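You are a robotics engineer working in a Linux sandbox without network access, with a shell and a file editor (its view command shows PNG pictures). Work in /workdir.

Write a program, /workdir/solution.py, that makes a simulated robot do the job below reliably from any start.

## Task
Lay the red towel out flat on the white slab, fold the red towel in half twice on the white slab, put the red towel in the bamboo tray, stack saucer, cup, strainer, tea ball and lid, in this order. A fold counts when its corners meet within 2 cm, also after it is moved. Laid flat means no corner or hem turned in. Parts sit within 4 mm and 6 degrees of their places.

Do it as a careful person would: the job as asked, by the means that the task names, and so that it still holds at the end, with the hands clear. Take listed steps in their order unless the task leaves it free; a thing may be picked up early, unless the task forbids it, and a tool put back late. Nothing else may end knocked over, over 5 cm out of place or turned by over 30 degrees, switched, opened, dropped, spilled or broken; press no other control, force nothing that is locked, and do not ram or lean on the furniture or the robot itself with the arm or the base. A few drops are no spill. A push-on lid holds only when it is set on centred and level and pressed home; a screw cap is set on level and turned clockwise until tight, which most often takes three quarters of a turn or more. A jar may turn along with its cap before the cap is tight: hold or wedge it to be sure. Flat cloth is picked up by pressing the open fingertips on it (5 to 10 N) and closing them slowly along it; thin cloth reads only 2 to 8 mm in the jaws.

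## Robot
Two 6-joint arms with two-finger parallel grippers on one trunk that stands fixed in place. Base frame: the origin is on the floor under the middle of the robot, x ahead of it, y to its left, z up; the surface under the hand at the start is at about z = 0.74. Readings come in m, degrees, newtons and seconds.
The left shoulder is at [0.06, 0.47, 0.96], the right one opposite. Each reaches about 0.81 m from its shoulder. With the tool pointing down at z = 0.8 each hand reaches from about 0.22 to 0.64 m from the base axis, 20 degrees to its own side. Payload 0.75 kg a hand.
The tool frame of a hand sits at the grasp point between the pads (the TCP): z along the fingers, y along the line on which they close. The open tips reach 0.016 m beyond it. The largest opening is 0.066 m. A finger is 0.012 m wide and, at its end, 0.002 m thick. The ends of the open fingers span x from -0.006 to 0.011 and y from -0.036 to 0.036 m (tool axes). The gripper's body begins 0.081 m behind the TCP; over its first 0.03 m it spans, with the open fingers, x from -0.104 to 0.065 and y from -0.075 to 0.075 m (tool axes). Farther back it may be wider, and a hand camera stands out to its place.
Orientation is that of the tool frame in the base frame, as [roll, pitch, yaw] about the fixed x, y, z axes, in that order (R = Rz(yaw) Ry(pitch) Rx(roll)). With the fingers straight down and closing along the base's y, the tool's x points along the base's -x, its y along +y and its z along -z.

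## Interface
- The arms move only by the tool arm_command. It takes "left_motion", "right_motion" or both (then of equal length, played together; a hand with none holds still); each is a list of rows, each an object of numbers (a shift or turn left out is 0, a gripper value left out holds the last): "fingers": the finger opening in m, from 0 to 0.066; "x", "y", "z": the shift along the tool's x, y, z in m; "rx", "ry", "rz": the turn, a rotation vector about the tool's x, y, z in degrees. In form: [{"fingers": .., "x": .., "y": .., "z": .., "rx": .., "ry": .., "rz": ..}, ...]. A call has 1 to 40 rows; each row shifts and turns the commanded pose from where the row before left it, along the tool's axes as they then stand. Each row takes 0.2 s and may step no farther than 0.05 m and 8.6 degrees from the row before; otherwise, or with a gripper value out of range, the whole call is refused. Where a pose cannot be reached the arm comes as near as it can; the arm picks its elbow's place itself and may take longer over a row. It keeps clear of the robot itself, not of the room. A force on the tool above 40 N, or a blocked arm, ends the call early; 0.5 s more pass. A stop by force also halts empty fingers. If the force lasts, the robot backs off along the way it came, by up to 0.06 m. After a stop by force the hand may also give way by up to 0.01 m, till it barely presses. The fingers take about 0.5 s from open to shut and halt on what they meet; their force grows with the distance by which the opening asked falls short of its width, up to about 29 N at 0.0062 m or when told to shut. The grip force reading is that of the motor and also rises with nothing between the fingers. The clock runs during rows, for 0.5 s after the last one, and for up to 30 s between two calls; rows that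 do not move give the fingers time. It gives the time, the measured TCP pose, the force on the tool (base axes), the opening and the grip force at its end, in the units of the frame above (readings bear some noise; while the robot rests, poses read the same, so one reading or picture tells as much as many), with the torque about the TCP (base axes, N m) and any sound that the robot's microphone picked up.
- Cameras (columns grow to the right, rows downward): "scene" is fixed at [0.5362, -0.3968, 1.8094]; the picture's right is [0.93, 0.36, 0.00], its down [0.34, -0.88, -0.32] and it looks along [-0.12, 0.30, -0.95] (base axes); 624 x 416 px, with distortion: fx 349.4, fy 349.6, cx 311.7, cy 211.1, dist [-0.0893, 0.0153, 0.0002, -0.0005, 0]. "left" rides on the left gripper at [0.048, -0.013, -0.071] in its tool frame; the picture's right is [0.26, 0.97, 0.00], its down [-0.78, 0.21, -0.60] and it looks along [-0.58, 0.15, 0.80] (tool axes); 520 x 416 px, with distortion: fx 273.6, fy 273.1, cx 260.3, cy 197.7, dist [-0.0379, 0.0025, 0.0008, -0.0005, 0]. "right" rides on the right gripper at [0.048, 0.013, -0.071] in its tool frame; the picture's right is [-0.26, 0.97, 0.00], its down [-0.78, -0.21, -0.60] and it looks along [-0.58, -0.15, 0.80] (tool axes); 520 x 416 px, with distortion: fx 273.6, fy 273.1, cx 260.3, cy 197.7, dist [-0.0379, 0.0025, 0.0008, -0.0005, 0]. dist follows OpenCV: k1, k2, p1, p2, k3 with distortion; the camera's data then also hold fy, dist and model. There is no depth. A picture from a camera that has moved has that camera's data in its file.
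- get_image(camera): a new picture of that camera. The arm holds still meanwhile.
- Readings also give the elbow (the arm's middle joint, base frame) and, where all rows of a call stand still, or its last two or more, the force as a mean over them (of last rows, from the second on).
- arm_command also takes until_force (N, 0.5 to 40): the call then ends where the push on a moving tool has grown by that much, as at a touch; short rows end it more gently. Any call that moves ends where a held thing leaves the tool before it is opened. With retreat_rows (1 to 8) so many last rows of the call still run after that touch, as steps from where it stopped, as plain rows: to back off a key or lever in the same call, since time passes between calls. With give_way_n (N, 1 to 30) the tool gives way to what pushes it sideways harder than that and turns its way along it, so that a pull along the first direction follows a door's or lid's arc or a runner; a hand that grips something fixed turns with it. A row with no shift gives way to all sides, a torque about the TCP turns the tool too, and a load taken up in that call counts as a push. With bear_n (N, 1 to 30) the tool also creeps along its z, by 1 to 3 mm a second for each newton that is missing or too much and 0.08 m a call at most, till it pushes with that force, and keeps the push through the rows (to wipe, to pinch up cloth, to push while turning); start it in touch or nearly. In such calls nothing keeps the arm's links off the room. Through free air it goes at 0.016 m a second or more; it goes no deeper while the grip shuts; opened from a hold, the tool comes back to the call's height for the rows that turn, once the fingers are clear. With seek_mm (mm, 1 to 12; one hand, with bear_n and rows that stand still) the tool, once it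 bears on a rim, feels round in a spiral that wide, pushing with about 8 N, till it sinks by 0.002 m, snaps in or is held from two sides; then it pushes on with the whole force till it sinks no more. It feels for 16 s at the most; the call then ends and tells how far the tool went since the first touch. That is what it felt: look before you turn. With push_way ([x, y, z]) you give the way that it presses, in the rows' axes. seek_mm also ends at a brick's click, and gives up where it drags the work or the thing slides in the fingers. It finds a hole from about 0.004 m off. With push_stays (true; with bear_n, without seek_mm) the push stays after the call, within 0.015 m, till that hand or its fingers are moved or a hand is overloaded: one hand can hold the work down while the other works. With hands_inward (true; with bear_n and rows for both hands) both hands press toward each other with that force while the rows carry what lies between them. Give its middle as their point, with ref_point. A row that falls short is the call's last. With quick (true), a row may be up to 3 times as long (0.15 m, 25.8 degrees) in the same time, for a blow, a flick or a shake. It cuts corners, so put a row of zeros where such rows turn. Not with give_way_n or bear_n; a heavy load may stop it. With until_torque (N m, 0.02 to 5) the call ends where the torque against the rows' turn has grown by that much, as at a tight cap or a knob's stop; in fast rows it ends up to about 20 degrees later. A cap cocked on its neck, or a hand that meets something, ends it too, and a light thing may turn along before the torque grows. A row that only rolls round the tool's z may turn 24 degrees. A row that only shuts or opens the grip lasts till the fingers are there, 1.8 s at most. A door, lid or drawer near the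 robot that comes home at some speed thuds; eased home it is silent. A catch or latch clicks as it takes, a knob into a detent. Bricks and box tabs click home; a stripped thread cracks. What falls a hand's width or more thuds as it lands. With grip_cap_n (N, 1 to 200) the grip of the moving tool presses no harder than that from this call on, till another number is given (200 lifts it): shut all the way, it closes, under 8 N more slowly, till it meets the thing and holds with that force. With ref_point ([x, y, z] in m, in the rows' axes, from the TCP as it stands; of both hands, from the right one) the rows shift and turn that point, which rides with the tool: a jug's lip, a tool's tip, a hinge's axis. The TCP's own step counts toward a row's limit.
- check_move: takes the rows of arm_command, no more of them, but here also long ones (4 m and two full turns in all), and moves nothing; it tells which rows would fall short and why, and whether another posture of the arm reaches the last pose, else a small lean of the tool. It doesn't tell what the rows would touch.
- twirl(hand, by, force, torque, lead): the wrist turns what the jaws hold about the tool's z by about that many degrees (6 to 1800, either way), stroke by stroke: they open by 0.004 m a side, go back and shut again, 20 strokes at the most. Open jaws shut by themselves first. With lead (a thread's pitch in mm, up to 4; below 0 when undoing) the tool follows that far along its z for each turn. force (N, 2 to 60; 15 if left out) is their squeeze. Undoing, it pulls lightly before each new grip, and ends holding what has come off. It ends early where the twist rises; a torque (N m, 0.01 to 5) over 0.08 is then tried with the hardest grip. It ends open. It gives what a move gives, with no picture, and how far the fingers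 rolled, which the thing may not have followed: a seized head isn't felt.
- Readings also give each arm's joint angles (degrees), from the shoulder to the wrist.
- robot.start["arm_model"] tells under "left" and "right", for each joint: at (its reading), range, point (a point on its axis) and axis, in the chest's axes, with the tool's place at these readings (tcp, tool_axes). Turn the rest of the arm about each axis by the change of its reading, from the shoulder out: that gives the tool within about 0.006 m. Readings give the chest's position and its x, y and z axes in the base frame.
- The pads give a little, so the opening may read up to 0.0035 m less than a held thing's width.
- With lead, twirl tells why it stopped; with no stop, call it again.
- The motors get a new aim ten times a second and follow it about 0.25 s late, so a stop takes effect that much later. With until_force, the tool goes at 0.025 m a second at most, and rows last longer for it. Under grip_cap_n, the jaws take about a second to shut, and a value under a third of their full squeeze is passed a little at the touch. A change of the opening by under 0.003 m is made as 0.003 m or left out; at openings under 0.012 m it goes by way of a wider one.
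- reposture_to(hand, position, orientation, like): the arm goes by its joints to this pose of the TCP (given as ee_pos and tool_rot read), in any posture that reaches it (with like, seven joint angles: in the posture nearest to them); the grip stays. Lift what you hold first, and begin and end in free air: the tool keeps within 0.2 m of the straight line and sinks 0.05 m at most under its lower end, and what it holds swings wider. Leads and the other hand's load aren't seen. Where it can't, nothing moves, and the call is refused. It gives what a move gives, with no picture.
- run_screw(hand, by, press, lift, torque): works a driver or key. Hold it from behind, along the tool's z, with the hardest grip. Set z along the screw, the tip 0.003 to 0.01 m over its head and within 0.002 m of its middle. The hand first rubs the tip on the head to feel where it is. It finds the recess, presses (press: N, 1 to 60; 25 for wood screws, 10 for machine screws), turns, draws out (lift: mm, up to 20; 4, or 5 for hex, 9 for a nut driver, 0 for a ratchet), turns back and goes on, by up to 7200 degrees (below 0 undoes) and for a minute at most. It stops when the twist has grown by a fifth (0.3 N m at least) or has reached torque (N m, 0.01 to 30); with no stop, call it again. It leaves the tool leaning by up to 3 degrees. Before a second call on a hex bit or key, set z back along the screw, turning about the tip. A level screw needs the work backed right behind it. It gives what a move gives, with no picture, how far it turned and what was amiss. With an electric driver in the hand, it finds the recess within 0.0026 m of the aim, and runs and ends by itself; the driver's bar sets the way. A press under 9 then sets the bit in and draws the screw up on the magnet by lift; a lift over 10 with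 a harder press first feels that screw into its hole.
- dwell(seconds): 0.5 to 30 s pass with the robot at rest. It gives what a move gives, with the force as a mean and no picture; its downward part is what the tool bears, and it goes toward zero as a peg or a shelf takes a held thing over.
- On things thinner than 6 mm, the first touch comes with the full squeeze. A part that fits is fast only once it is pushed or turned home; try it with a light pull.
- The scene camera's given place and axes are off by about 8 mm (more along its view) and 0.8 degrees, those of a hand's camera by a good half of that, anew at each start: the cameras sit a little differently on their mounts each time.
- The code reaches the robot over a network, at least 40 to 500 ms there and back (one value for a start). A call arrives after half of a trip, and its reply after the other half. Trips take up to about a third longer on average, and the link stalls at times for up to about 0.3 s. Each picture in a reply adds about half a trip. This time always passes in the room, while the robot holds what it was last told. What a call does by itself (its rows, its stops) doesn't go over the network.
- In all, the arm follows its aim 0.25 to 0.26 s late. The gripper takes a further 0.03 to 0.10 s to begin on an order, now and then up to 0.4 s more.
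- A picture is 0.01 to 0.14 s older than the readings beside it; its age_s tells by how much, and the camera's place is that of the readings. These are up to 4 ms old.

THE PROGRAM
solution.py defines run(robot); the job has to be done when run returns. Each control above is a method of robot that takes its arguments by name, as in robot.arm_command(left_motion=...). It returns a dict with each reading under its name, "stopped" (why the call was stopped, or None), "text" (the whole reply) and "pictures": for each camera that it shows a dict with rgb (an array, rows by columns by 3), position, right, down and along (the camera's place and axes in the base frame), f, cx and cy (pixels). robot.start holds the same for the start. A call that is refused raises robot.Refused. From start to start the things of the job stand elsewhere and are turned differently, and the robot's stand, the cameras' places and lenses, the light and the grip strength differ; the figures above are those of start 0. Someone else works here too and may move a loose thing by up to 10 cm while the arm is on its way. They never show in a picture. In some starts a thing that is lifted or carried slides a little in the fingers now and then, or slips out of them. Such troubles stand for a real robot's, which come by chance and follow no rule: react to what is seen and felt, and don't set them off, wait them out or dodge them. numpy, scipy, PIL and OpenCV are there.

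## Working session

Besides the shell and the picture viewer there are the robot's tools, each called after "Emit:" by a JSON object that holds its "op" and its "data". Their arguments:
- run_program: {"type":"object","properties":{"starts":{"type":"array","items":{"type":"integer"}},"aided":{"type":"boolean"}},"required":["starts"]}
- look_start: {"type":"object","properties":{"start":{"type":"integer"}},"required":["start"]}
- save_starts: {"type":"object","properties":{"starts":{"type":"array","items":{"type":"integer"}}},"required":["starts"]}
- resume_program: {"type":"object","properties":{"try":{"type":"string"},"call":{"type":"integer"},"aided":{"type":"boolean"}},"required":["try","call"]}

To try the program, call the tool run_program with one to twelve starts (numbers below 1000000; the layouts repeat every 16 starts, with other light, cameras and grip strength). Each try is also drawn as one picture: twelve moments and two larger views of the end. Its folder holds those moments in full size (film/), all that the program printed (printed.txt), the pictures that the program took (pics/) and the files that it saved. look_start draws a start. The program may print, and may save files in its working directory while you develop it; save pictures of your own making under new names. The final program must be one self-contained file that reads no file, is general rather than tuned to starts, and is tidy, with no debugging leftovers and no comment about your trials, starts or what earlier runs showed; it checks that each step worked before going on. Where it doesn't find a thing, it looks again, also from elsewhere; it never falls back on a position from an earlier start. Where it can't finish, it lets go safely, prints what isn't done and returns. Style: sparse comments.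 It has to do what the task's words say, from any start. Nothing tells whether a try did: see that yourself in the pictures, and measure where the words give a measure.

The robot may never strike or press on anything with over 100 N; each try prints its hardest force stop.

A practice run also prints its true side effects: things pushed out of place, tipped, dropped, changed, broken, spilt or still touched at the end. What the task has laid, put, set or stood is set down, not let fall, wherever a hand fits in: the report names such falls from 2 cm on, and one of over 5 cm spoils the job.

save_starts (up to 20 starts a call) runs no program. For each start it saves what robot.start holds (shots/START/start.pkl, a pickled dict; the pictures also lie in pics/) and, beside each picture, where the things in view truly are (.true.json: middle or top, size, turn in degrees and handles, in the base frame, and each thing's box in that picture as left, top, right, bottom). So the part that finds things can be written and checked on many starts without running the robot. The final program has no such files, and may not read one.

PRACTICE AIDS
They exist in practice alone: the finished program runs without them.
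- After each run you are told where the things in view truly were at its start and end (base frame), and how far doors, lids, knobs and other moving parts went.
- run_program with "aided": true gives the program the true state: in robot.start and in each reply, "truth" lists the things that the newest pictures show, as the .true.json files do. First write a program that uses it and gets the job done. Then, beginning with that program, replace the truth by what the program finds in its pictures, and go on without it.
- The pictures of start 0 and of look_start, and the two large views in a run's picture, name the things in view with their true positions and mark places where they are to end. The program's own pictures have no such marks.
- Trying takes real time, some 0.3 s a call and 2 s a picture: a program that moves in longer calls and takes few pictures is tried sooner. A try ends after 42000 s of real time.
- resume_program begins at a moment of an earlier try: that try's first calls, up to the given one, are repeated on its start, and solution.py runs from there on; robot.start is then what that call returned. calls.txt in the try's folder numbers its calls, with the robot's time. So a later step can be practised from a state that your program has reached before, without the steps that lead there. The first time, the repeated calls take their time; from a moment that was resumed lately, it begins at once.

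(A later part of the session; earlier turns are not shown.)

View /workdir/v/m.png

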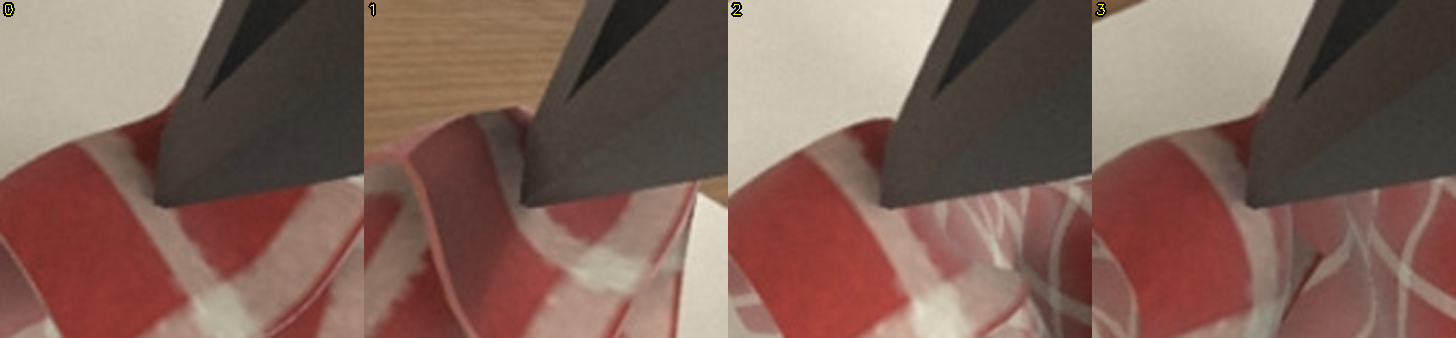

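```bash
cd /workdir && ls && ls src && wc -l src/{base,cam,calib,cloth,dev,towel,tray,fold,parts,tea}.py && cat src/base.py
```

```text
__pycache__
an1.py
an2.py
an3.py
an4.py
an5.py
an6.py
an7.py
an8.py
g.py
hv.py
lay.py
lib.py
mk.sh
mont.py
off.py
old
pics
pin.py
pv.py
runs
sh.py
shots
solution.py
src
start0
t1.py
t10.py
t11.py
t12.py
t13.py
t14.py
t15.py
t2.py
t3.py
t4.py
t5.py
t6.py
t7.py
t8.py
t9.py
tv.py
v
variant.txt
z.py
base.py
calib.py
cam.py
cloth.py
dev.py
e1.py
e10.py
e11.py
e12.py
e13.py
e14.py
e15.py
e16.py
e17.py
e18.py
e19.py
e2.py
e20.py
e21.py
e22.py
e23.py
e24.py
e25.py
e26.py
e27.py
e28.py
e29.py
e3.py
e30.py
e31.py
e32.py
e33.py
e34.py
e35.py
e36.py
e4.py
e40.py
e41.py
e5.py
e6.py
e7.py
e8.py
e9.py
fold.py
fold_old.py
parts.py
tea.py
tea_roll.py
towel.py
tray.py
x.py
  287 src/base.py
  118 src/cam.py
  118 src/calib.py
  138 src/cloth.py
  102 src/dev.py
  259 src/towel.py
   68 src/tray.py
  155 src/fold.py
  181 src/parts.py
  304 src/tea.py
 1730 total
from functools import cached_property

import numpy as np
import cv2
from scipy import ndimage, optimize
from scipy.spatial.transform import Rotation as Rot

TIP = np.array([0.003, 0.0, 0.016])     # middle of the fingertips, tool axes
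UPPER, FORE, WRIST = np.array([0.0595, 0.0, 0.3]), 0.3, 0.2
LOW = np.radians([-170, -100, 24, -170, 16, -172])
HIGH = np.radians([170, 68, 174, 170, 123, 172])
BAND = np.radians([0.12, 0.7, 0.4, 0.25, 0.22, 0.15])      # how far friction holds a joint behind its order
STIFF = np.array([45.0, 160, 140, 12, 35, 12])              # N m a radian
BODY_BALLS = [(x, y, -0.089, 0.017) for x in (-0.014, 0.014) for y in (-0.06, -0.03, 0, 0.03, 0.06)] + \
             [(-0.085, 0, -0.115, 0.031), (-0.045, 0, -0.125, 0.02), (0, 0, -0.125, 0.032), (0, 0, -0.16, 0.032)]
FINGER_BALLS = [(0.003, 0.001, 0.011, 0.006), (0.002, 0.005, -0.004, 0.011), (0.001, 0.008, -0.027, 0.018), (0, 0.008, -0.055, 0.027)]
OPEN = 0.066
SLAB = (0.4, 0.5)
UP = np.array([0.0, 0.0, 1.0])


class Trouble(Exception):
    pass


class Slip(Exception):
    pass


# ---------------------------------------------------------------- geometry

def unit(v):
    v = np.asarray(v, float)
    return v / max(np.linalg.norm(v), 1e-9)


def dist(a, b):
    return float(np.linalg.norm(np.asarray(a)[:2] - np.asarray(b)[:2]))


def heading(v):
    return np.degrees(np.arctan2(v[1], v[0]))


def direction(deg):
    return np.array([np.cos(np.radians(deg)), np.sin(np.radians(deg)), 0.0])


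def wrap(angle, period=360.0):
    return (angle + period / 2) % period - period / 2


def at(p, z):
    return np.array([p[0], p[1], z], float)


def about_y(a):
    c, s = np.cos(a), np.sin(a)
    return np.array([[c, 0, s], [0, 1, 0], [-s, 0, c]])


def about_z(a):
    c, s = np.cos(a), np.sin(a)
    return np.array([[c, -s, 0], [s, c, 0], [0, 0, 1]])


def turned(vector):
    return cv2.Rodrigues(np.array(vector, float))[0]


def turn_between(Ra, Rb):
    return Rot.from_matrix(Ra.T @ Rb).as_rotvec()


def tool(yaw, tilt=0.0, spin=0.0):
    """Fingers down, leaning by tilt toward the heading yaw and closing across it, then spun about their own axis."""
    return about_z(np.radians(yaw)) @ about_y(np.radians(180 - tilt)) @ about_z(np.radians(spin))


# ---------------------------------------------------------------- arms

class Hand:
    """Poses are those of the fingertips' middle; joint vectors are in radians, without the offsets the motors don't see."""

    def __init__(self, name, start):
        self.name, self.side = name, 1.0 if name == 'left' else -1.0
        self.shoulder = np.array(start['chest position'], float) + start['arm_model'][name]['point'][1]
        self.offset, self.shift = np.zeros(6), np.zeros(3)
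        self.mount = self.load = None
        self.read(start)
        self.order = self.aim = self.slack = self.q

    def links(self, q):
        upper = about_z(q[0]) @ about_y(q[1])
        fore = upper @ about_y(q[2])
        R = fore @ about_z(q[3]) @ about_y(q[4]) @ about_z(q[5])
        elbow = self.shoulder + self.shift + upper @ UPPER
        wrist = elbow + FORE * fore[:, 2]
        return elbow, wrist, wrist + WRIST * R[:, 2], R

    def forward(self, q):
        _, _, tcp, R = self.links(q)
        return tcp + R @ TIP, R

    def inverse(self, tip, R, near):
        w = tip - R @ TIP - WRIST * R[:, 2] - self.shoulder - self.shift
        upper, crook = np.linalg.norm(UPPER), np.arctan2(UPPER[0], UPPER[2])
        bend = np.arccos(np.clip((w @ w - upper ** 2 - FORE ** 2) / (2 * upper * FORE), -1, 1))
        rise = np.arctan2(np.hypot(w[0], w[1]), w[2]) - np.arctan2(FORE * np.sin(bend), upper + FORE * np.cos(bend))
        arm = [np.arctan2(w[1], w[0]), rise - crook, bend + crook]
        M = (about_z(arm[0]) @ about_y(arm[1] + arm[2])).T @ R
        a, b, c = np.arctan2(M[1, 2], M[0, 2]), np.arccos(np.clip(M[2, 2], -1, 1)), np.arctan2(M[2, 1], -M[2, 0])
        return near + wrap(np.array(arm + [a, b, c]) - near, 2 * np.pi)

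    def read(self, reply):
        n, s = self.name, -self.side
        j = reply[n + '_joint angles']
        R = Rot.from_euler('xyz', reply[n + '_tool_rot'], degrees=True).as_matrix()
        rough = np.radians([s * j[0], j[1], j[3], s * j[4], j[5], s * j[6]])
        fine = self.inverse(reply[n + '_ee_pos'] + self.shift + R @ TIP, R, rough)
        self.q = fine if np.abs(fine - rough).max() < 0.01 else rough
        self.gap, self.force = reply[n + '_finger_gap'], np.array(reply[n + '_ft_force'], float)

    def order_for(self, aim, gain=1.0):
        """The order that brings the joints to aim: friction holds each a dead band behind its order, at slack."""
        change = aim - self.slack
        moves = np.abs(change) > 0.15 * BAND
        self.slack = np.where(moves, self.slack + change, self.slack)
        self.order = np.where(moves, self.slack + np.sign(change) * BAND - (1 - gain) * change, self.order)
        self.aim = aim
        return self.order

    def row(self, a, b):
        (_, _, p, R), (_, _, p2, R2) = self.links(a), self.links(b)
        return [*map(float, R.T @ (p2 - p)), *map(float, np.degrees(turn_between(R, R2)))]

    def pushing(self, force):
        """The aim at which the soft joints push with this force where the fingertips are held up."""
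        tip = self.forward(self.aim)[0]
        return self.aim + np.array([(self.forward(self.aim + 1e-4 * e)[0] - tip) @ force for e in np.eye(6)]) / 1e-4 / STIFF

    @property
    def pose(self):
        return self.forward(self.q + self.offset)

    @property
    def tip(self):
        return self.pose[0]

    @property
    def goal(self):
        return self.forward(self.aim + self.offset)

    def bearing(self, p):
        return heading(np.asarray(p)[:2] - self.shoulder[:2])

    def reaches(self, tip, R, spare=0.0):
        q = self.inverse(np.asarray(tip, float), R, np.array([0, 0, 1, 0, 1.0, 0]))
        return bool(np.all(q > LOW + np.radians(spare)) and np.all(q < HIGH - np.radians(spare)))

    def tilt_for(self, tip, yaw, wish=0.0):
        """The tilt nearest to wish with which tip is reached with ease, or None."""
        tilts = sorted(np.arange(-45.0, 80.0), key=lambda t: abs(t - wish))
        return next((t for t in tilts if self.reaches(tip, tool(yaw, t), 4)), None)

    def lean(self, tip, yaw=None, wish=0.0):
        yaw = self.bearing(tip) if yaw is None else yaw
        tilt = self.tilt_for(tip, yaw, wish)
        if tilt is None:
            raise Trouble(f'the {self.name} hand does not reach {np.round(tip, 2)}')
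        return tool(yaw, tilt)

    def ease(self, tip, R, spare=4.0):
        """R, leant toward or away from the shoulder by as little as the reach needs."""
        axis = np.cross(direction(self.bearing(tip)), UP)
        for tilt in sorted(np.radians(np.arange(-60.0, 80.0, 2)), key=abs):
            if self.reaches(tip, turned(tilt * axis) @ R, spare):
                return turned(tilt * axis) @ R
        raise Trouble(f'the {self.name} hand does not reach {np.round(tip, 2)}')

    def balls(self, tip, R, gap=OPEN):
        """Centres and radii of balls that fill the hand and the forearm."""
        fingers = [(x, s * (gap / 2 + y), z, r) for s in (-1, 1) for x, y, z, r in FINGER_BALLS]
        own = np.array(BODY_BALLS + fingers + [(0.05, -0.013 * self.side, -0.073, 0.017)])
        elbow, wrist, tcp, _ = self.links(self.inverse(np.asarray(tip, float), R, np.array([0, 0, 1, 0, 1.0, 0])))
        return np.r_[tcp + own[:, :3] @ R.T, np.linspace(wrist, elbow, 7)], np.r_[own[:, 3], [0.035] * 7]


def space(a, b):
    """Least distance between two sets of balls."""
    return float((np.linalg.norm(a[0][:, None] - b[0], axis=2) - a[1][:, None] - b[1]).min())


class Rig:
    def __init__(self, robot):
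        self.robot = robot
        self.left, self.right = Hand('left', robot.start), Hand('right', robot.start)
        self.hands = (self.left, self.right)
        self.last = robot.start
        self.table = 0.74
        self.scene = None
        self.white = {}

    def send(self, tracks, free=True, gain=1.0, **options):
        """tracks: hand -> [(joints, opening)], one a row. True if all rows were played."""
        rows = {h: [] for h in tracks}
        for steps in zip(*tracks.values()):
            before = {h: h.order for h in tracks}
            moves = {h: h.order_for(aim, gain) - before[h] for h, (aim, _) in zip(tracks, steps)}
            sizes = [np.linalg.norm(np.reshape(h.row(before[h], h.order), (2, 3)), axis=1) for h in tracks]
            n = int(np.max(sizes / np.array([0.045, 7.8]))) + 1
            for h, (_, opening) in zip(tracks, steps):
                for k in range(n):
                    row = dict(zip(('x', 'y', 'z', 'rx', 'ry', 'rz'), h.row(before[h] + moves[h] * k / n, before[h] + moves[h] * (k + 1) / n)))
                    rows[h].append(row if opening is None else dict(row, fingers=float(np.clip(opening, 0, OPEN))))
        played = True
        for k in range(0, len(rows[h]), 40):
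            if played:
                self.last = self.robot.arm_command(**{h.name + '_motion': r[k:k + 40] for h, r in rows.items()}, **options)
                played = not (self.last['stopped'] or 'short by' in self.last['text'])
        for h in self.hands:
            h.read(self.last)
        for h in tracks:
            if not played:
                h.order = h.aim = h.slack = h.q
            elif free:
                h.order, h.slack = h.order + h.q - h.slack, h.q
        return played

    def go(self, goals, step=0.03, turn=6.0, rest=0, **options):
        """goals: hand -> (tip, rotation, opening) or a list of such; None keeps a value. The hands move together."""
        goals = {h: g if isinstance(g, list) else [g] for h, g in goals.items()}
        tracks = {h: [] for h in goals}
        now = {h: h.goal for h in goals}
        for k in range(len(next(iter(goals.values())))):
            legs, n = {}, 1
            for h, g in goals.items():
                tip, R, opening = (tuple(g[k]) + (None, None))[:3]
                tip, R = now[h][0] if tip is None else np.asarray(tip, float), now[h][1] if R is None else R
                legs[h] = (*now[h], tip, turn_between(now[h][1], R), opening)
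                n = max(n, np.linalg.norm(tip - now[h][0]) / step, np.degrees(np.linalg.norm(legs[h][3])) / turn)
                now[h] = (tip, R)
            n = int(np.ceil(n - 1e-6))
            for h, (a, Ra, b, w, opening) in legs.items():
                for i in range(1, n + 1):
                    near, tip = (tracks[h][-1][0] if tracks[h] else h.aim) + h.offset, a + (b - a) * i / n
                    q = h.inverse(tip, h.ease(tip, Ra @ turned(w * i / n), 0), near)
                    tracks[h].append((q - h.offset, opening))
        return self.send({h: t + [t[-1]] * rest for h, t in tracks.items()}, **options)

    def settle(self, hands, within=0.0015, tries=3, height=None):
        """Repeats the last aim till the fingertips are there, within that much aside and that height."""
        for _ in range(tries):
            off = [h for h in hands if dist(h.tip, h.goal[0]) > within or abs(h.tip[2] - h.goal[0][2]) > (height or within)]
            if off:
                self.send({h: [(h.aim, None)] * 2 for h in off}, gain=0.5)

    def fingers(self, hands, opening, **options):
        """Moves only the fingers, and waits till they stand."""
        for _ in range(6):
            before = [h.gap for h in hands]
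            self.last = self.robot.arm_command(**{h.name + '_motion': [{'fingers': float(opening)}] for h in hands}, **options)
            for h in self.hands:
                h.read(self.last)
            if all(abs(h.gap - gap) < 0.0004 or abs(h.gap - opening) < 0.001 for h, gap in zip(hands, before)):
                break

    def picture(self, camera):
        self.seen = self.robot.get_image(camera=camera)
        return self.seen['pictures'][camera]

    def look(self, hand=None):
        return self.place(View(self.picture(hand.name if hand else 'scene'), hand))

    def place(self, view):
        hand = view.hand
        if self.scene is None:
            return view
        view.white = self.white[hand]
        view.clear = np.ones(view.rgb.shape[:2], np.uint8)
        if hand:
            _, _, tcp, R = hand.links(hand.q + hand.offset)
            view.p, view.R = tcp + R @ hand.mount[0], R @ hand.mount[1]
            view.clear[hand.fingers] = 0
        else:
            view.p, view.R = self.scene
        return view
```

```bash
cd /workdir && cat src/towel.py
```

```text
# ---------------------------------------------------------------- handling the towel

LONG, SHORT = 0.39, 0.27
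BITE = 0.022        # how far inside a corner the fingers close


def holds(h):
    return 0.0007 < h.gap < 0.016


def other(rig, h):
    return rig.right if h is rig.left else rig.left


def carry(h, p, tilt=0.0, yaw=None):
    p = np.array(p, float)
    return p, h.lean(p, yaw, tilt)


def draw(rig, path, **options):
    """Moves hands that hold the towel through these poses. Raises Slip if one loses it."""
    for _ in range(3):
        played = rig.go({h: [poses[h] for poses in path] for h in path[0]}, **options)
        if not all(holds(h) for h in path[0]):
            print('   SLIP', [(h.gap, h.tip) for h in path[0]])
            raise Slip
        if played:
            break
        path = path[int(np.argmin([sum(np.linalg.norm(h.tip - poses[h][0]) for h in poses) for poses in path])):]


def overview(rig, tag=''):
    top = Top(rig.look(None, tag), rig.slab + [0, -0.1, 0.001], 0.56, 0.002)
    if not top.cloth.any():
        raise Trouble('the towel was not found')
    tell(rig, tag)
    return top


def hover(rig, spots, height=0.12):
    """Close views of these spots."""
    rig.go({h: (*carry(h, at(p, rig.table + height)), OPEN) for h, p in spots.items()})
    return {h: Top(rig.look(h, 'hover'), at(p, rig.table + 0.001), 0.15, 0.001) for h, p in spots.items()}


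def pinch(rig, poses, width=OPEN, force=1.0):
    """Gathers the cloth with the fingertips on the table, and eases off to shut them."""
    rig.go({h: [(p + 0.05 * UP, R, width), (p + 0.012 * UP, R)] for h, (p, R) in poses.items()})
    rig.settle(poses, 0.002)
    rig.go({h: (p - 0.002 * UP, R) for h, (p, R) in poses.items()}, step=0.005, free=False)
    down = {h: h.aim for h in poses}
    e1 = {h: h.tip - poses[h][0] for h in poses}
    for _ in range(3):
        rows = int(max(h.gap for h in poses) / 0.009) + 1
        if rig.send({h: [(h.pushing(-force * UP), w) for w in [None, *np.linspace(h.gap, 0.014, rows + 1)[1:]]] for h in poses}, free=False):
            break
    for _ in range(3):
        if rig.send({h: [(down[h], 0)] * 2 for h in poses}, free=False):
            break
    for h in poses: print('  pinch', h.name, poses[h][0][:2], 'tilt %.0f' % np.degrees(np.arccos(-poses[h][1][2, 2])), 'down', (e1[h] * 1000).round(1), 'shut', ((h.tip - poses[h][0]) * 1000).round(1), 'gap', h.gap, 't', rig.last['clock'])
    return all(holds(h) for h in poses)


def let_go(rig, hands):
    rig.go({h: [(None, None, max(h.gap, 0.015)), (None, None, max(h.gap, 0.03)), (h.tip + 0.05 * UP,),
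                (*carry(h, at(h.tip, max(h.tip[2] + 0.05, rig.table + 0.12))), OPEN)] for h in hands}, step=0.02)


# ---------------------------------------------------------------- laying the towel flat

def lane(rig):
    """Where the middle between the hands keeps clear of the tea things."""
    return min(rig.slab[1] - 0.04, 0.0)


def nearest_x(rig):
    return max(rig.slab[0] - 0.2, 0.245)


def end_of(rig, top, way):
    """The cloth's farthest point that way with room for a hand, and the way into the cloth from there."""
    cloth = top.points
    free = cloth[(cloth[:, 0] > nearest_x(rig) - 0.015) & (cloth[:, 1] < rig.slab[1] + 0.2)]
    if not len(free):
        raise Slip
    point = free[np.argmax(free @ way)]
    return point, unit(cloth[np.linalg.norm(cloth - point, axis=1) < 0.045].mean(0) - point)


def straddling(rig, h, p, inward):
    """A pose with the fingertips level, on both sides of the line from p inward as nearly as the arm can."""
    p = at(p, rig.table)
    off = wrap(heading(inward) - h.bearing(p), 180)
    for share in np.linspace(1, 0, 10):
        yaw = h.bearing(p) + share * off
        tilt = h.tilt_for(p, yaw)
        if tilt is not None and (abs(tilt) <= 20 or share == 0):
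            return p, tool(yaw, tilt)
    raise Trouble(f'the {h.name} hand does not reach the towel')


def take_end(rig, h, top, way):
    """Grips the cloth at its farthest point that way."""
    guess = end_of(rig, top, way)[0]
    for bite in (BITE, BITE + 0.01, BITE + 0.02):
        for _ in range(3):
            point, inward = end_of(rig, hover(rig, {h: guess})[h], way)
            guess, moved = point, dist(point, guess)
            if moved < 0.03:
                break
        if pinch(rig, {h: straddling(rig, h, point + bite * inward, inward)}):
            return
        let_go(rig, [h])
    raise Slip


def trail(rig, h, length):
    """Lets the towel hang out from the hand, and lays its tail toward the other arm. Gives the way of the tail."""
    near = np.array([nearest_x(rig) + 0.06, h.side * max(h.side * lane(rig) - 0.12, -0.12), rig.table])
    far = np.array([near[0] + 0.21, min(near[1] + h.side * 0.27, rig.slab[1] + 0.14), rig.table])
    way = unit(near - far)
    draw(rig, [{h: carry(h, p, tilt)} for p, tilt in ((at(h.tip, max(h.tip[2], rig.table + 0.15)), 15),
                                                      (at((h.tip + near) / 2, rig.table + 0.42), 35), (near + 0.47 * UP, 45))], rest=3)
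    draw(rig, [{h: carry(h, p, tilt)} for p, tilt in ((near + length * UP, 40), (near - 0.1 * way + (length - 0.06) * UP, 35),
                                                      (far + 0.1 * UP, 20))], step=0.025)
    return way


def abreast(rig, x, y, height, width, tilt=0.0, yaw=50.0):
    return {h: carry(h, [x, y + h.side * width / 2, rig.table + height], tilt, -yaw * h.side) for h in rig.hands}


def spread(rig, least, most, drop):
    """Stretches the towel between the hands, and lays it down while drawing it toward the robot."""
    x, y = nearest_x(rig) + 0.015, lane(rig)
    draw(rig, [{h: carry(h, at(h.tip, rig.table + 0.14), 10) for h in rig.hands}, abreast(rig, x + 0.26, y, drop + 0.06, least, 35)], step=0.025)
    for width in np.arange(least + 0.02, most + 0.03, 0.02):
        draw(rig, [abreast(rig, x + 0.26, y, drop + 0.06, width, 35)], step=0.006, free=False)
        if width - dist(rig.left.tip, rig.right.tip) > 0.014:
            break
    width = dist(rig.left.tip, rig.right.tip) - 0.01
    print('  taut %.3f' % (width + 0.01))
    draw(rig, [abreast(rig, x + ahead, y, height, width, tilt) for ahead, height, tilt in
               ((0.3, drop + 0.02, 35), (0.22, drop - 0.05, 30), (0.06, 0.05, 10), (0, 0.015, 0))], step=0.02)


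def peak_way(h):
    return unit([1.0, 0.6 * h.side, 0])


def upper_peak(rig, top):
    """Held by its diagonal the towel lies in two peaks. Gives the hand on the upper one's side, told by the stripes."""
    middle = at((rig.left.tip + rig.right.tip) / 2, top.origin[2])
    grain, clear = top.grain(middle + np.mgrid[0.05:0.125:0.002, -0.045:0.045:0.002, 0:1].reshape(3, -1).T)
    off = {h: abs(wrap(grain - heading(end_of(rig, top, peak_way(h))[0] - other(rig, h).tip), 90)) for h in rig.hands}
    print('  peaks grain %.0f clear %.2f' % (grain, clear), np.round(list(off.values())))
    return min(off, key=off.get)


def take_corner(rig, top):
    """Hung up by any point, the towel has a corner lowest. Gives the hand that took it."""
    way = unit([-1.0, -0.2, 0])
    point = end_of(rig, top, way)[0]
    h = min(rig.hands, key=lambda h: dist(h.shoulder, point))
    take_end(rig, h, top, way)
    way = trail(rig, h, 0.3)
    draw(rig, [{h: carry(h, at(h.tip, rig.table + 0.02))}])
    let_go(rig, [h])
    park(rig, [h])
    take_end(rig, other(rig, h), overview(rig, 'tail'), way)
    return other(rig, h)


def unfold(rig, h):
    """From a corner in this hand to a towel that lies nearly flat."""
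    way = trail(rig, h, 0.41)
    take_end(rig, other(rig, h), overview(rig, 'tail'), way)
    spread(rig, 0.33, np.hypot(LONG, SHORT), 0.21)
    top = overview(rig, 'diagonal')
    h = upper_peak(rig, top)
    let_go(rig, [h])
    take_end(rig, h, top, peak_way(h))
    spread(rig, 0.29, LONG, SHORT)
    let_go(rig, rig.hands)


def corners_of(top):
    """The outline's four corners in turn, from the far left one: point, heading into the cloth, and how much of the tip is missing."""
    box = box_of(top)
    yaw = wrap(heading(box[1] - box[0]), 90)
    found = []
    for turn, side in ((180, -1), (0, 1), (0, -1), (180, 1)):
        guess = top.points[np.argmin(top.points @ direction(yaw + turn - 45 * side))]
        point, inward, _ = fit_corner(top, guess, yaw + turn, side)
        found.append((point, inward, np.linalg.norm(top.points - point, axis=1).min()))
    return [np.array(k) for k in zip(*found)]


def relay(rig, ends):
    """Takes the far edge by two small pleats, lays the towel down anew away from the robot, and smooths the pleats out."""
    tops = hover(rig, {h: p - [0.03, 0.02 * h.side, 0] for h, p in ends.items()})
    poses = {}
    for h in rig.hands:
        point, inward, score = fit_corner(tops[h], ends[h], heading(ends[rig.left] - ends[rig.right]) + 90, -h.side)
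        print('   far corner', point, inward, round(score))
        p = at(point + 0.042 * direction(inward + 90 * h.side) + 0.012 * direction(inward), rig.table)
        poses[h] = carry(h, p, 0, wrap(inward, 180))
    if not pinch(rig, poses, 0.06, 5):
        return let_go(rig, rig.hands)
    x, y = nearest_x(rig) + SHORT + 0.008, np.clip(0, rig.slab[1] - 0.035, rig.slab[1] - 0.01)

    def pose(back, height, width):
        return abreast(rig, x - back, y, height, width, 0, 0)

    width = dist(rig.left.tip, rig.right.tip)
    draw(rig, [pose(0.12, 0.15, width - 0.03), pose(0.22, 0.3, width - 0.03)], step=0.025)
    draw(rig, [pose(0.22, 0.3, width + 0.005)], step=0.006, free=False)
    print('   relay width', width, dist(rig.left.tip, rig.right.tip))
    width = dist(rig.left.tip, rig.right.tip) - 0.002
    draw(rig, [pose(0.26, 0.25, width), pose(0.18, 0.19, width), pose(0.04, 0.04, width), pose(0, 0.012, width)], step=0.02)
    rig.go(pose(0, -0.002, width), step=0.007, free=False)
    tracks = {h: [] for h in rig.hands}
    for h in rig.hands:
        p, R = h.goal
        for gap in np.linspace(0, 0.064, 9):
            h.aim = h.inverse(p + [0, h.side * gap / 2, 0], R, h.aim + h.offset) - h.offset
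            tracks[h].append((h.pushing(-3 * UP), gap))
    rig.send(tracks, free=False)
    let_go(rig, rig.hands)


def flatten(rig):
    relaid = 0
    for _ in range(8):
        try:
            held = [h for h in rig.hands if holds(h)][:1]
            free = [h for h in rig.hands if h not in held]
            if any(h.gap < 0.06 for h in free):
                let_go(rig, free)
            park(rig, free)
            if not held:
                top = overview(rig, 'state')
                points, _, ears = corners_of(top)
                area = len(top.points) * top.step ** 2 / (LONG * SHORT)
                sides = np.linalg.norm(points - np.roll(points, 1, 0), axis=1)
                print('  area %.3f' % area, 'ears', (ears * 1000).round(1), 'sides', sides.round(3))
                if area > 0.94 and ears.max() < 0.0085 and np.abs(sides - [LONG, SHORT] * 2).max() < 0.02:
                    return points
                if area > 0.55 and 0.3 < sides[0] < 0.42 and relaid < 3:
                    relaid += 1
                    relay(rig, {rig.left: points[0], rig.right: points[3]})
                    continue
            relaid = 0
            unfold(rig, held[0] if held else take_corner(rig, top))
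        except Slip:
            pass
    raise Trouble('the towel does not lie flat')
```

```bash
cd /workdir && cat src/cloth.py src/dev.py src/e40.py
```

```text
# ---------------------------------------------------------------- seeing the towel

class Top:
    """What a view shows of a level square, as seen from above: rows run along x, columns along y."""

    def __init__(self, view, centre, half, step):
        self.view, self.step, self.origin = view, step, np.asarray(centre, float) - [half, half, 0]
        n = int(2 * half / step)
        pixels = view.pixels(self.places(np.stack(np.meshgrid(np.arange(n), np.arange(n)), -1))).astype(np.float32)
        self.rgb = cv2.remap(view.rgb, pixels, None, cv2.INTER_LINEAR).astype(np.float32) / view.white
        self.seen = cv2.remap(view.clear, pixels, None, cv2.INTER_NEAREST) > 0

    @cached_property
    def open(self):
        return self.shaped(self.seen, cv2.MORPH_ERODE, 0.008)

    @cached_property
    def red(self):
        r, g, b = np.moveaxis(self.rgb, -1, 0)
        return (r - g - 1.35 * np.maximum(g - b, 0)) / (r + 0.08)

    @cached_property
    def cloth(self):
        pink = self.shaped((self.red > 0.075) & (self.rgb[..., 0] - self.rgb[..., 1] > 0.03) & self.seen, cv2.MORPH_OPEN, 0.002)
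        red = self.shaped(pink & (self.red > 0.3), cv2.MORPH_OPEN, 0.004)
        return ndimage.binary_fill_holes(ndimage.binary_propagation(red, mask=self.shaped(pink, cv2.MORPH_CLOSE, 0.012)))

    @cached_property
    def points(self):
        return self.places(np.argwhere(self.cloth)[:, ::-1])

    @cached_property
    def rim(self):
        """Points of the cloth's outline where it is in plain view."""
        return np.concatenate([line[self.value(self.open, line) > 0.99] for line in self.outlines()] + [np.zeros((0, 3))])

    def shaped(self, mask, how, width):
        n = int(width / self.step) | 1
        disc = cv2.getStructuringElement(cv2.MORPH_ELLIPSE, (n, n))
        return cv2.morphologyEx(mask.astype(np.uint8), how, disc, borderType=cv2.BORDER_CONSTANT, borderValue=0) > 0

    def places(self, pixels):
        pixels = np.asarray(pixels, float)
        return self.origin + self.step * np.stack([pixels[..., 1], pixels[..., 0], 0 * pixels[..., 0]], -1)

    def pixels(self, places):
        return (np.asarray(places, float) - self.origin)[..., 1::-1] / self.step

    def value(self, image, places):
        return sample(image.astype(np.float32), self.pixels(places))

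    def outlines(self):
        """Of each piece of cloth, counter-clockwise, a point a millimetre."""
        for line in cv2.findContours(self.cloth.astype(np.uint8), cv2.RETR_EXTERNAL, cv2.CHAIN_APPROX_NONE)[0]:
            if cv2.contourArea(line) * self.step ** 2 > 5e-4:
                line = self.places(ndimage.gaussian_filter1d(line[:, 0].astype(float), 0.8, axis=0, mode='wrap'))
                line = np.r_[line, line[:1]]
                way = np.r_[0, np.cumsum(np.linalg.norm(np.diff(line, axis=0), axis=1))]
                yield np.array([np.interp(np.arange(0, way[-1], 0.001), way, k) for k in line.T]).T

    def grain(self, places):
        """Heading of the stripes there, up to a quarter turn, and how clear it is."""
        smooth = cv2.GaussianBlur(self.red, (0, 0), 0.0008 / self.step)
        slope = self.value(cv2.Sobel(smooth, -1, 0, 1), places) + 1j * self.value(cv2.Sobel(smooth, -1, 1, 0), places)
        total = np.sum(slope ** 4 / (np.abs(slope) ** 2 + 1e-9))
        return np.degrees(np.angle(total)) / 4, abs(total) / (np.sum(np.abs(slope) ** 2) + 1e-9)


def straight(points):
    """Middle and direction of the line through the points, and how far they stray from it."""
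    middle = points.mean(0)
    way = np.linalg.svd(points - middle)[2][0]
    way *= np.sign(way @ (points[-1] - points[0]))
    return middle, way, float(np.sqrt(np.mean(np.cross(points - middle, way)[:, 2] ** 2)))


class Corner:
    """Where two straight edges of the outline meet. flaw is under 1 for a corner of the towel; ear is how much of its tip is missing."""

    def __init__(self, top, line, k):
        legs = [line[(k + s * np.arange(16, 46)) % len(line)] for s in (1, -1)]
        legs = [leg[top.value(top.open, leg) > 0.99] for leg in legs]
        self.flaw, self.point = np.inf, line[k]
        if min(map(len, legs)) < 12:
            return
        (p, a, bent_a), (q, b, bent_b) = map(straight, legs)
        self.point = p + a * np.cross(q - p, b)[2] / (np.cross(a, b)[2] + 1e-9)
        self.edges, self.inward = (a, b), unit(a + b)
        self.ear = float(np.linalg.norm(line - self.point, axis=1).min())
        steps = np.arange(0.008, 0.05, 0.001)
        inside = self.point + steps[:, None, None] * a + steps[:, None] * b
        grain, clear = top.grain(inside[top.value(top.cloth & top.open, inside) > 0.99])
        self.flaws = np.array([abs(np.degrees(np.arccos(np.clip(a @ b, -1, 1))) - 90) / 20, max(bent_a, bent_b) / 0.002, self.ear / 0.022,
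                               abs(wrap(grain - heading(self.inward) - 45, 90)) / 14, (1 - clear) / 0.7])
        self.flaw = float(self.flaws.max() + 0.1 * self.flaws.sum()) / 1.3


def find_corners(top):
    found = []
    for line in top.outlines():
        ahead, behind = np.roll(line, -28, 0) - line, np.roll(line, 28, 0) - line
        angle = np.degrees(np.arctan2(np.cross(ahead, behind)[:, 2], np.sum(ahead * behind, 1))) % 360
        peaks = (angle < 135) & (angle == ndimage.minimum_filter1d(angle, 35, mode='wrap')) & (top.value(top.open, line) > 0.99)
        found += [Corner(top, line, k) for k in np.nonzero(peaks)[0]]
    return sorted((c for c in found if c.flaw < 3), key=lambda c: c.flaw)


def box_of(top):
    """Corners of the least rectangle round the cloth, counter-clockwise."""
    box = np.array([at(p, top.origin[2]) for p in cv2.boxPoints(cv2.minAreaRect(top.points[:, :2].astype(np.float32)))])
    return box if np.cross(box[1] - box[0], box[2] - box[1])[2] > 0 else box[::-1]


def fit_corner(top, guess, yaw, side, reach=0.1):
    """The right angle near guess at the left (side 1) or right end of an edge from which the cloth lies toward about yaw.

    Gives its point, that heading, and how much of its legs is seen."""
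    spots = top.rim[np.linalg.norm(top.rim - guess, axis=1) < 0.2] - guess
    steps = np.arange(-0.06, 0.06, 0.001)
    best = (0.0, guess, yaw)
    for a in yaw + np.arange(-26, 27, 2):
        axes = np.array([direction(a), direction(a - 90 * side)])
        s, t = (spots @ axes.T).T
        ds, dt = s - steps[:, None], t - steps[:, None]
        near = [np.clip(1 - np.abs(d) / 0.003, 0, 1) for d in (ds, dt)]
        rear, flank = near[0] @ between(dt, 0, reach).T, between(ds, 0, 0.045) @ near[1].T
        beyond = between(ds, -0.03, -0.004) @ between(dt, -0.02, 0.04).T + between(ds, -0.004, 0.03) @ between(dt, -0.02, -0.004).T
        score = np.sqrt(rear * flank) - 0.5 * beyond
        i, j = np.unravel_index(score.argmax(), score.shape)
        if score[i, j] > best[0]:
            best = (score[i, j], at(guess + np.array([steps[i], steps[j]]) @ axes, guess[2]), a)
    return best[1], best[2], best[0]


def between(values, low, high):
    return ((values > low) & (values < high)).astype(float)

import pickle
np.set_printoptions(precision=4, suppress=True, linewidth=200)
LOG, MOVES = [], []
def truth(rig, name='red towel', reply=None):
    for t in (reply or rig.last).get('truth') or []:
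        if t['name'] == name: return t
_look = Rig.look
def look(self, hand=None, tag=''):
    v = _look(self, hand); LOG[-1].update(p=v.p, R=v.R, tag=tag, table=self.table); return v
Rig.look = look
_picture = Rig.picture
def picture(self, cam, tag=''):
    pic = _picture(self, cam)
    LOG.append(dict(tag=tag, cam=cam, pic=dict(pic, rgb=cv2.imencode('.jpg', pic['rgb'], [cv2.IMWRITE_JPEG_QUALITY, 93, cv2.IMWRITE_JPEG_SAMPLING_FACTOR, cv2.IMWRITE_JPEG_SAMPLING_FACTOR_444])[1]), truth=self.seen.get('truth'), q={h.name: h.q.copy() for h in self.hands}, gap={h.name: h.gap for h in self.hands}, off={h.name: h.offset.copy() for h in self.hands}, clock=self.last['clock'], call=len(MOVES)))
    return pic
Rig.picture = picture
_send = Rig.send
def send(self, tracks, **o):
    n = len(next(iter(tracks.values())))
    least = min(space(*(h.balls(*h.forward((tracks[h][k][0] if h in tracks else h.q) + h.offset), (tracks[h][k][1] if h in tracks else None) or h.gap) for h in self.hands)) for k in range(n - 1, -1, -2))
    if least < 0.012: print('!! hands %.0f mm apart' % (least * 1000), self.last['clock'])
    ok = _send(self, tracks, **o)
    MOVES.append({h.name: dict(aim=h.aim.copy(), goal=h.goal[0], order=h.order.copy(), q=h.q.copy(), F=h.force.copy(), gap=h.gap, moved=h in tracks, tip=h.tip) for h in self.hands} | dict(ok=ok, stopped=self.last['stopped'], clock=self.last['clock'], text=self.last['text'], n=len(next(iter(tracks.values()))), o=o))
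    if not ok and not o.get('until_force') and 'held thing' not in str(self.last['stopped']): print('!! call not played', self.last['clock'], self.last['stopped'], [l for l in self.last['text'].split('\n') if 'short' in l])
    return ok
Rig.send = send
def state(rig, tag, h=None):
    s = '%-8s t=%.0f ' % (tag, rig.last['clock'])
    for k in ([h] if h else rig.hands):
        s += '%s %s gap %.4f F %s | ' % (k.name[0], k.tip, k.gap, k.force)
    print(s)
def towel(rig, tag, show=True):
    rig.look(None, tag)
    t = truth(rig, reply=rig.seen)
    if t and show: print('  towel', tag, t['own_corners'], t['lies_open'], t['top_z'], {k: v for k, v in t.items() if k not in ('name', 'centre', 'corners', 'own_corners', 'lies_open', 'top_z', 'box')} or '')
    return t
def save(**extra):
    pickle.dump(dict(pics=LOG, moves=MOVES, **extra), open('log.pkl', 'wb'))

def mine(rig, p):
    s = np.array(truth(rig, 'white slab', rig.start0)['top'])
    return (np.array(p) - s) @ about_z(rig.slab_yaw).T + rig.slab
def corners_now(rig, tag, show=True):
    t = towel(rig, tag, False); c = mine(rig, t['own_corners'])
    if show: print('  towel', tag, (c * 1000).round().astype(int).tolist(), t['lies_open'], t['top_z'])
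    return c
def keep(rig):
    return dict(table=rig.table, slab=rig.slab, slab_yaw=rig.slab_yaw, scene=rig.scene, hands={h.name: (h.offset, h.shift, h.mount, h.fingers) for h in rig.hands},
                white={h.name if h else 'scene': w for h, w in rig.white.items()})
def resume(rig, run):
    S = pickle.load(open(f'/workdir/runs/{run}/log.pkl', 'rb'))
    rig.start0 = S.get('start0', S['start']); S = S['state']
    rig.table, rig.slab, rig.slab_yaw, rig.scene = S['table'], S['slab'], S['slab_yaw'], S['scene']
    rig.white = {None: S['white']['scene']}
    for h in rig.hands:
        h.offset, h.shift, h.mount, h.fingers = S['hands'][h.name]; rig.white[h] = S['white'][h.name]

def run(robot):
    rig = Rig(robot); rig.start0 = robot.start
    try: job(rig)
    except Trouble as e: print('TROUBLE', e)
    finally: save(start=robot.start, start0=rig.start0, state=keep(rig))

def variant():
    lines = open('/workdir/variant.txt').read().strip().split('\n')
    open('/workdir/variant.txt', 'w').write('\n'.join(lines[1:]) + '\n')
    print('VARIANT', lines[0]); return eval(lines[0])
def spreadof(rig, tag):
    t = towel(rig, tag, False); c = mine(rig, t['own_corners'])
    d = max(dist(a, b) for a in c for b in c)
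    print('  %s spread %.0f' % (tag, d * 1000), ((c - at(c.mean(0), rig.table)) * 1000).round().astype(int).tolist(), 'at', c.mean(0)[:2].round(3), t['lies_open'], t['top_z'])
    return c, mine(rig, t['corners'])
def press_open(rig, hands, to=0.064, force=3):
    down = {h: h.aim for h in hands}
    rig.send({h: [(h.pushing(-force * UP), o) for o in np.linspace(0, to, int(to / 0.008) + 1)] for h in hands}, free=False)
    for h in hands: h.aim = down[h]
    rig.go({h: (h.goal[0] + 0.05 * UP,) for h in hands}, step=0.015)
def audit(rig, path, gap=0.01):
    L, R = rig.hands
    print('  audit', [('' if all(h.reaches(*p[h][:2], 1) for h in p) else 'X', round(space(*(h.balls(*p[h][:2], gap) for h in rig.hands)) * 1000),
          round(min((b[0][:, 2] - b[1])[:14].min() - rig.table for b in (h.balls(*p[h][:2], gap) for h in rig.hands)) * 1000)) for p in path])
    return together(*path)
def true_tray(rig):
    rig.look(None, 'tray'); t = truth(rig, 'towel tray', rig.seen)
    return at(mine(rig, t['top']), rig.table), wrap(t['yaw'] + 90 + np.degrees(rig.slab_yaw), 180)
def off_truth(rig, part, foot, axis):
    t = truth(rig, {'saucer': 'green saucer', 'cup': 'green tea cup', 'strainer': 'tea strainer', 'tea ball': 'pressed tea ball', 'lid': 'green cup lid'}[part.name], rig.seen)
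    return '' if not t else 'T%s t%d' % (((foot + axis * part.height / 2 - mine(rig, t['centre'])) * 1000).round(1), t['tilt'])
def tea_report(rig):
    T = {t['name']: t for d in LOG for t in d['truth'] or []}
    c = [np.array(T[n]['centre']) for n in ('green saucer', 'green tea cup', 'tea strainer', 'pressed tea ball', 'green cup lid')]
    print('TEA', [('%.1f' % (dist(c[a], c[b]) * 1000), '%.0f' % ((c[a][2] - c[b][2]) * 1000)) for a, b in ((1, 0), (2, 1), (3, 2), (4, 2))], rig.last['clock'])
import builtins, io
_out = open('mine.txt', 'w')
def print(*a, **k):
    builtins.print(*a, **k, file=_out); _out.flush()
    if str(a[0]).startswith(('TEA', 'TROUBLE', 'RESULT')): builtins.print(*a, **k)
def tell(rig, tag):
    t = truth(rig, reply=rig.seen)
    if t: print('  [%s t=%.0f]' % (tag, rig.last['clock']), ((mine(rig, t['own_corners']) - rig.table * UP) * 1000).round().astype(int).tolist(), 'open', t['lies_open'], 'top', t['top_z'])
    return t

def job(rig):
    survey(rig); park(rig)
    home = slide_tray(rig, (np.array([nearest_x(rig) + 0.182, min(-0.45, rig.slab[1] - 0.43), rig.table]), 0.0), 0.02)
    print('home', home, 'now', true_tray(rig))
    flatten(rig)
    t = truth(rig, reply=rig.seen); print('RESULT flat', t['lies_open'], t['top_z'], rig.last['clock'])
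```

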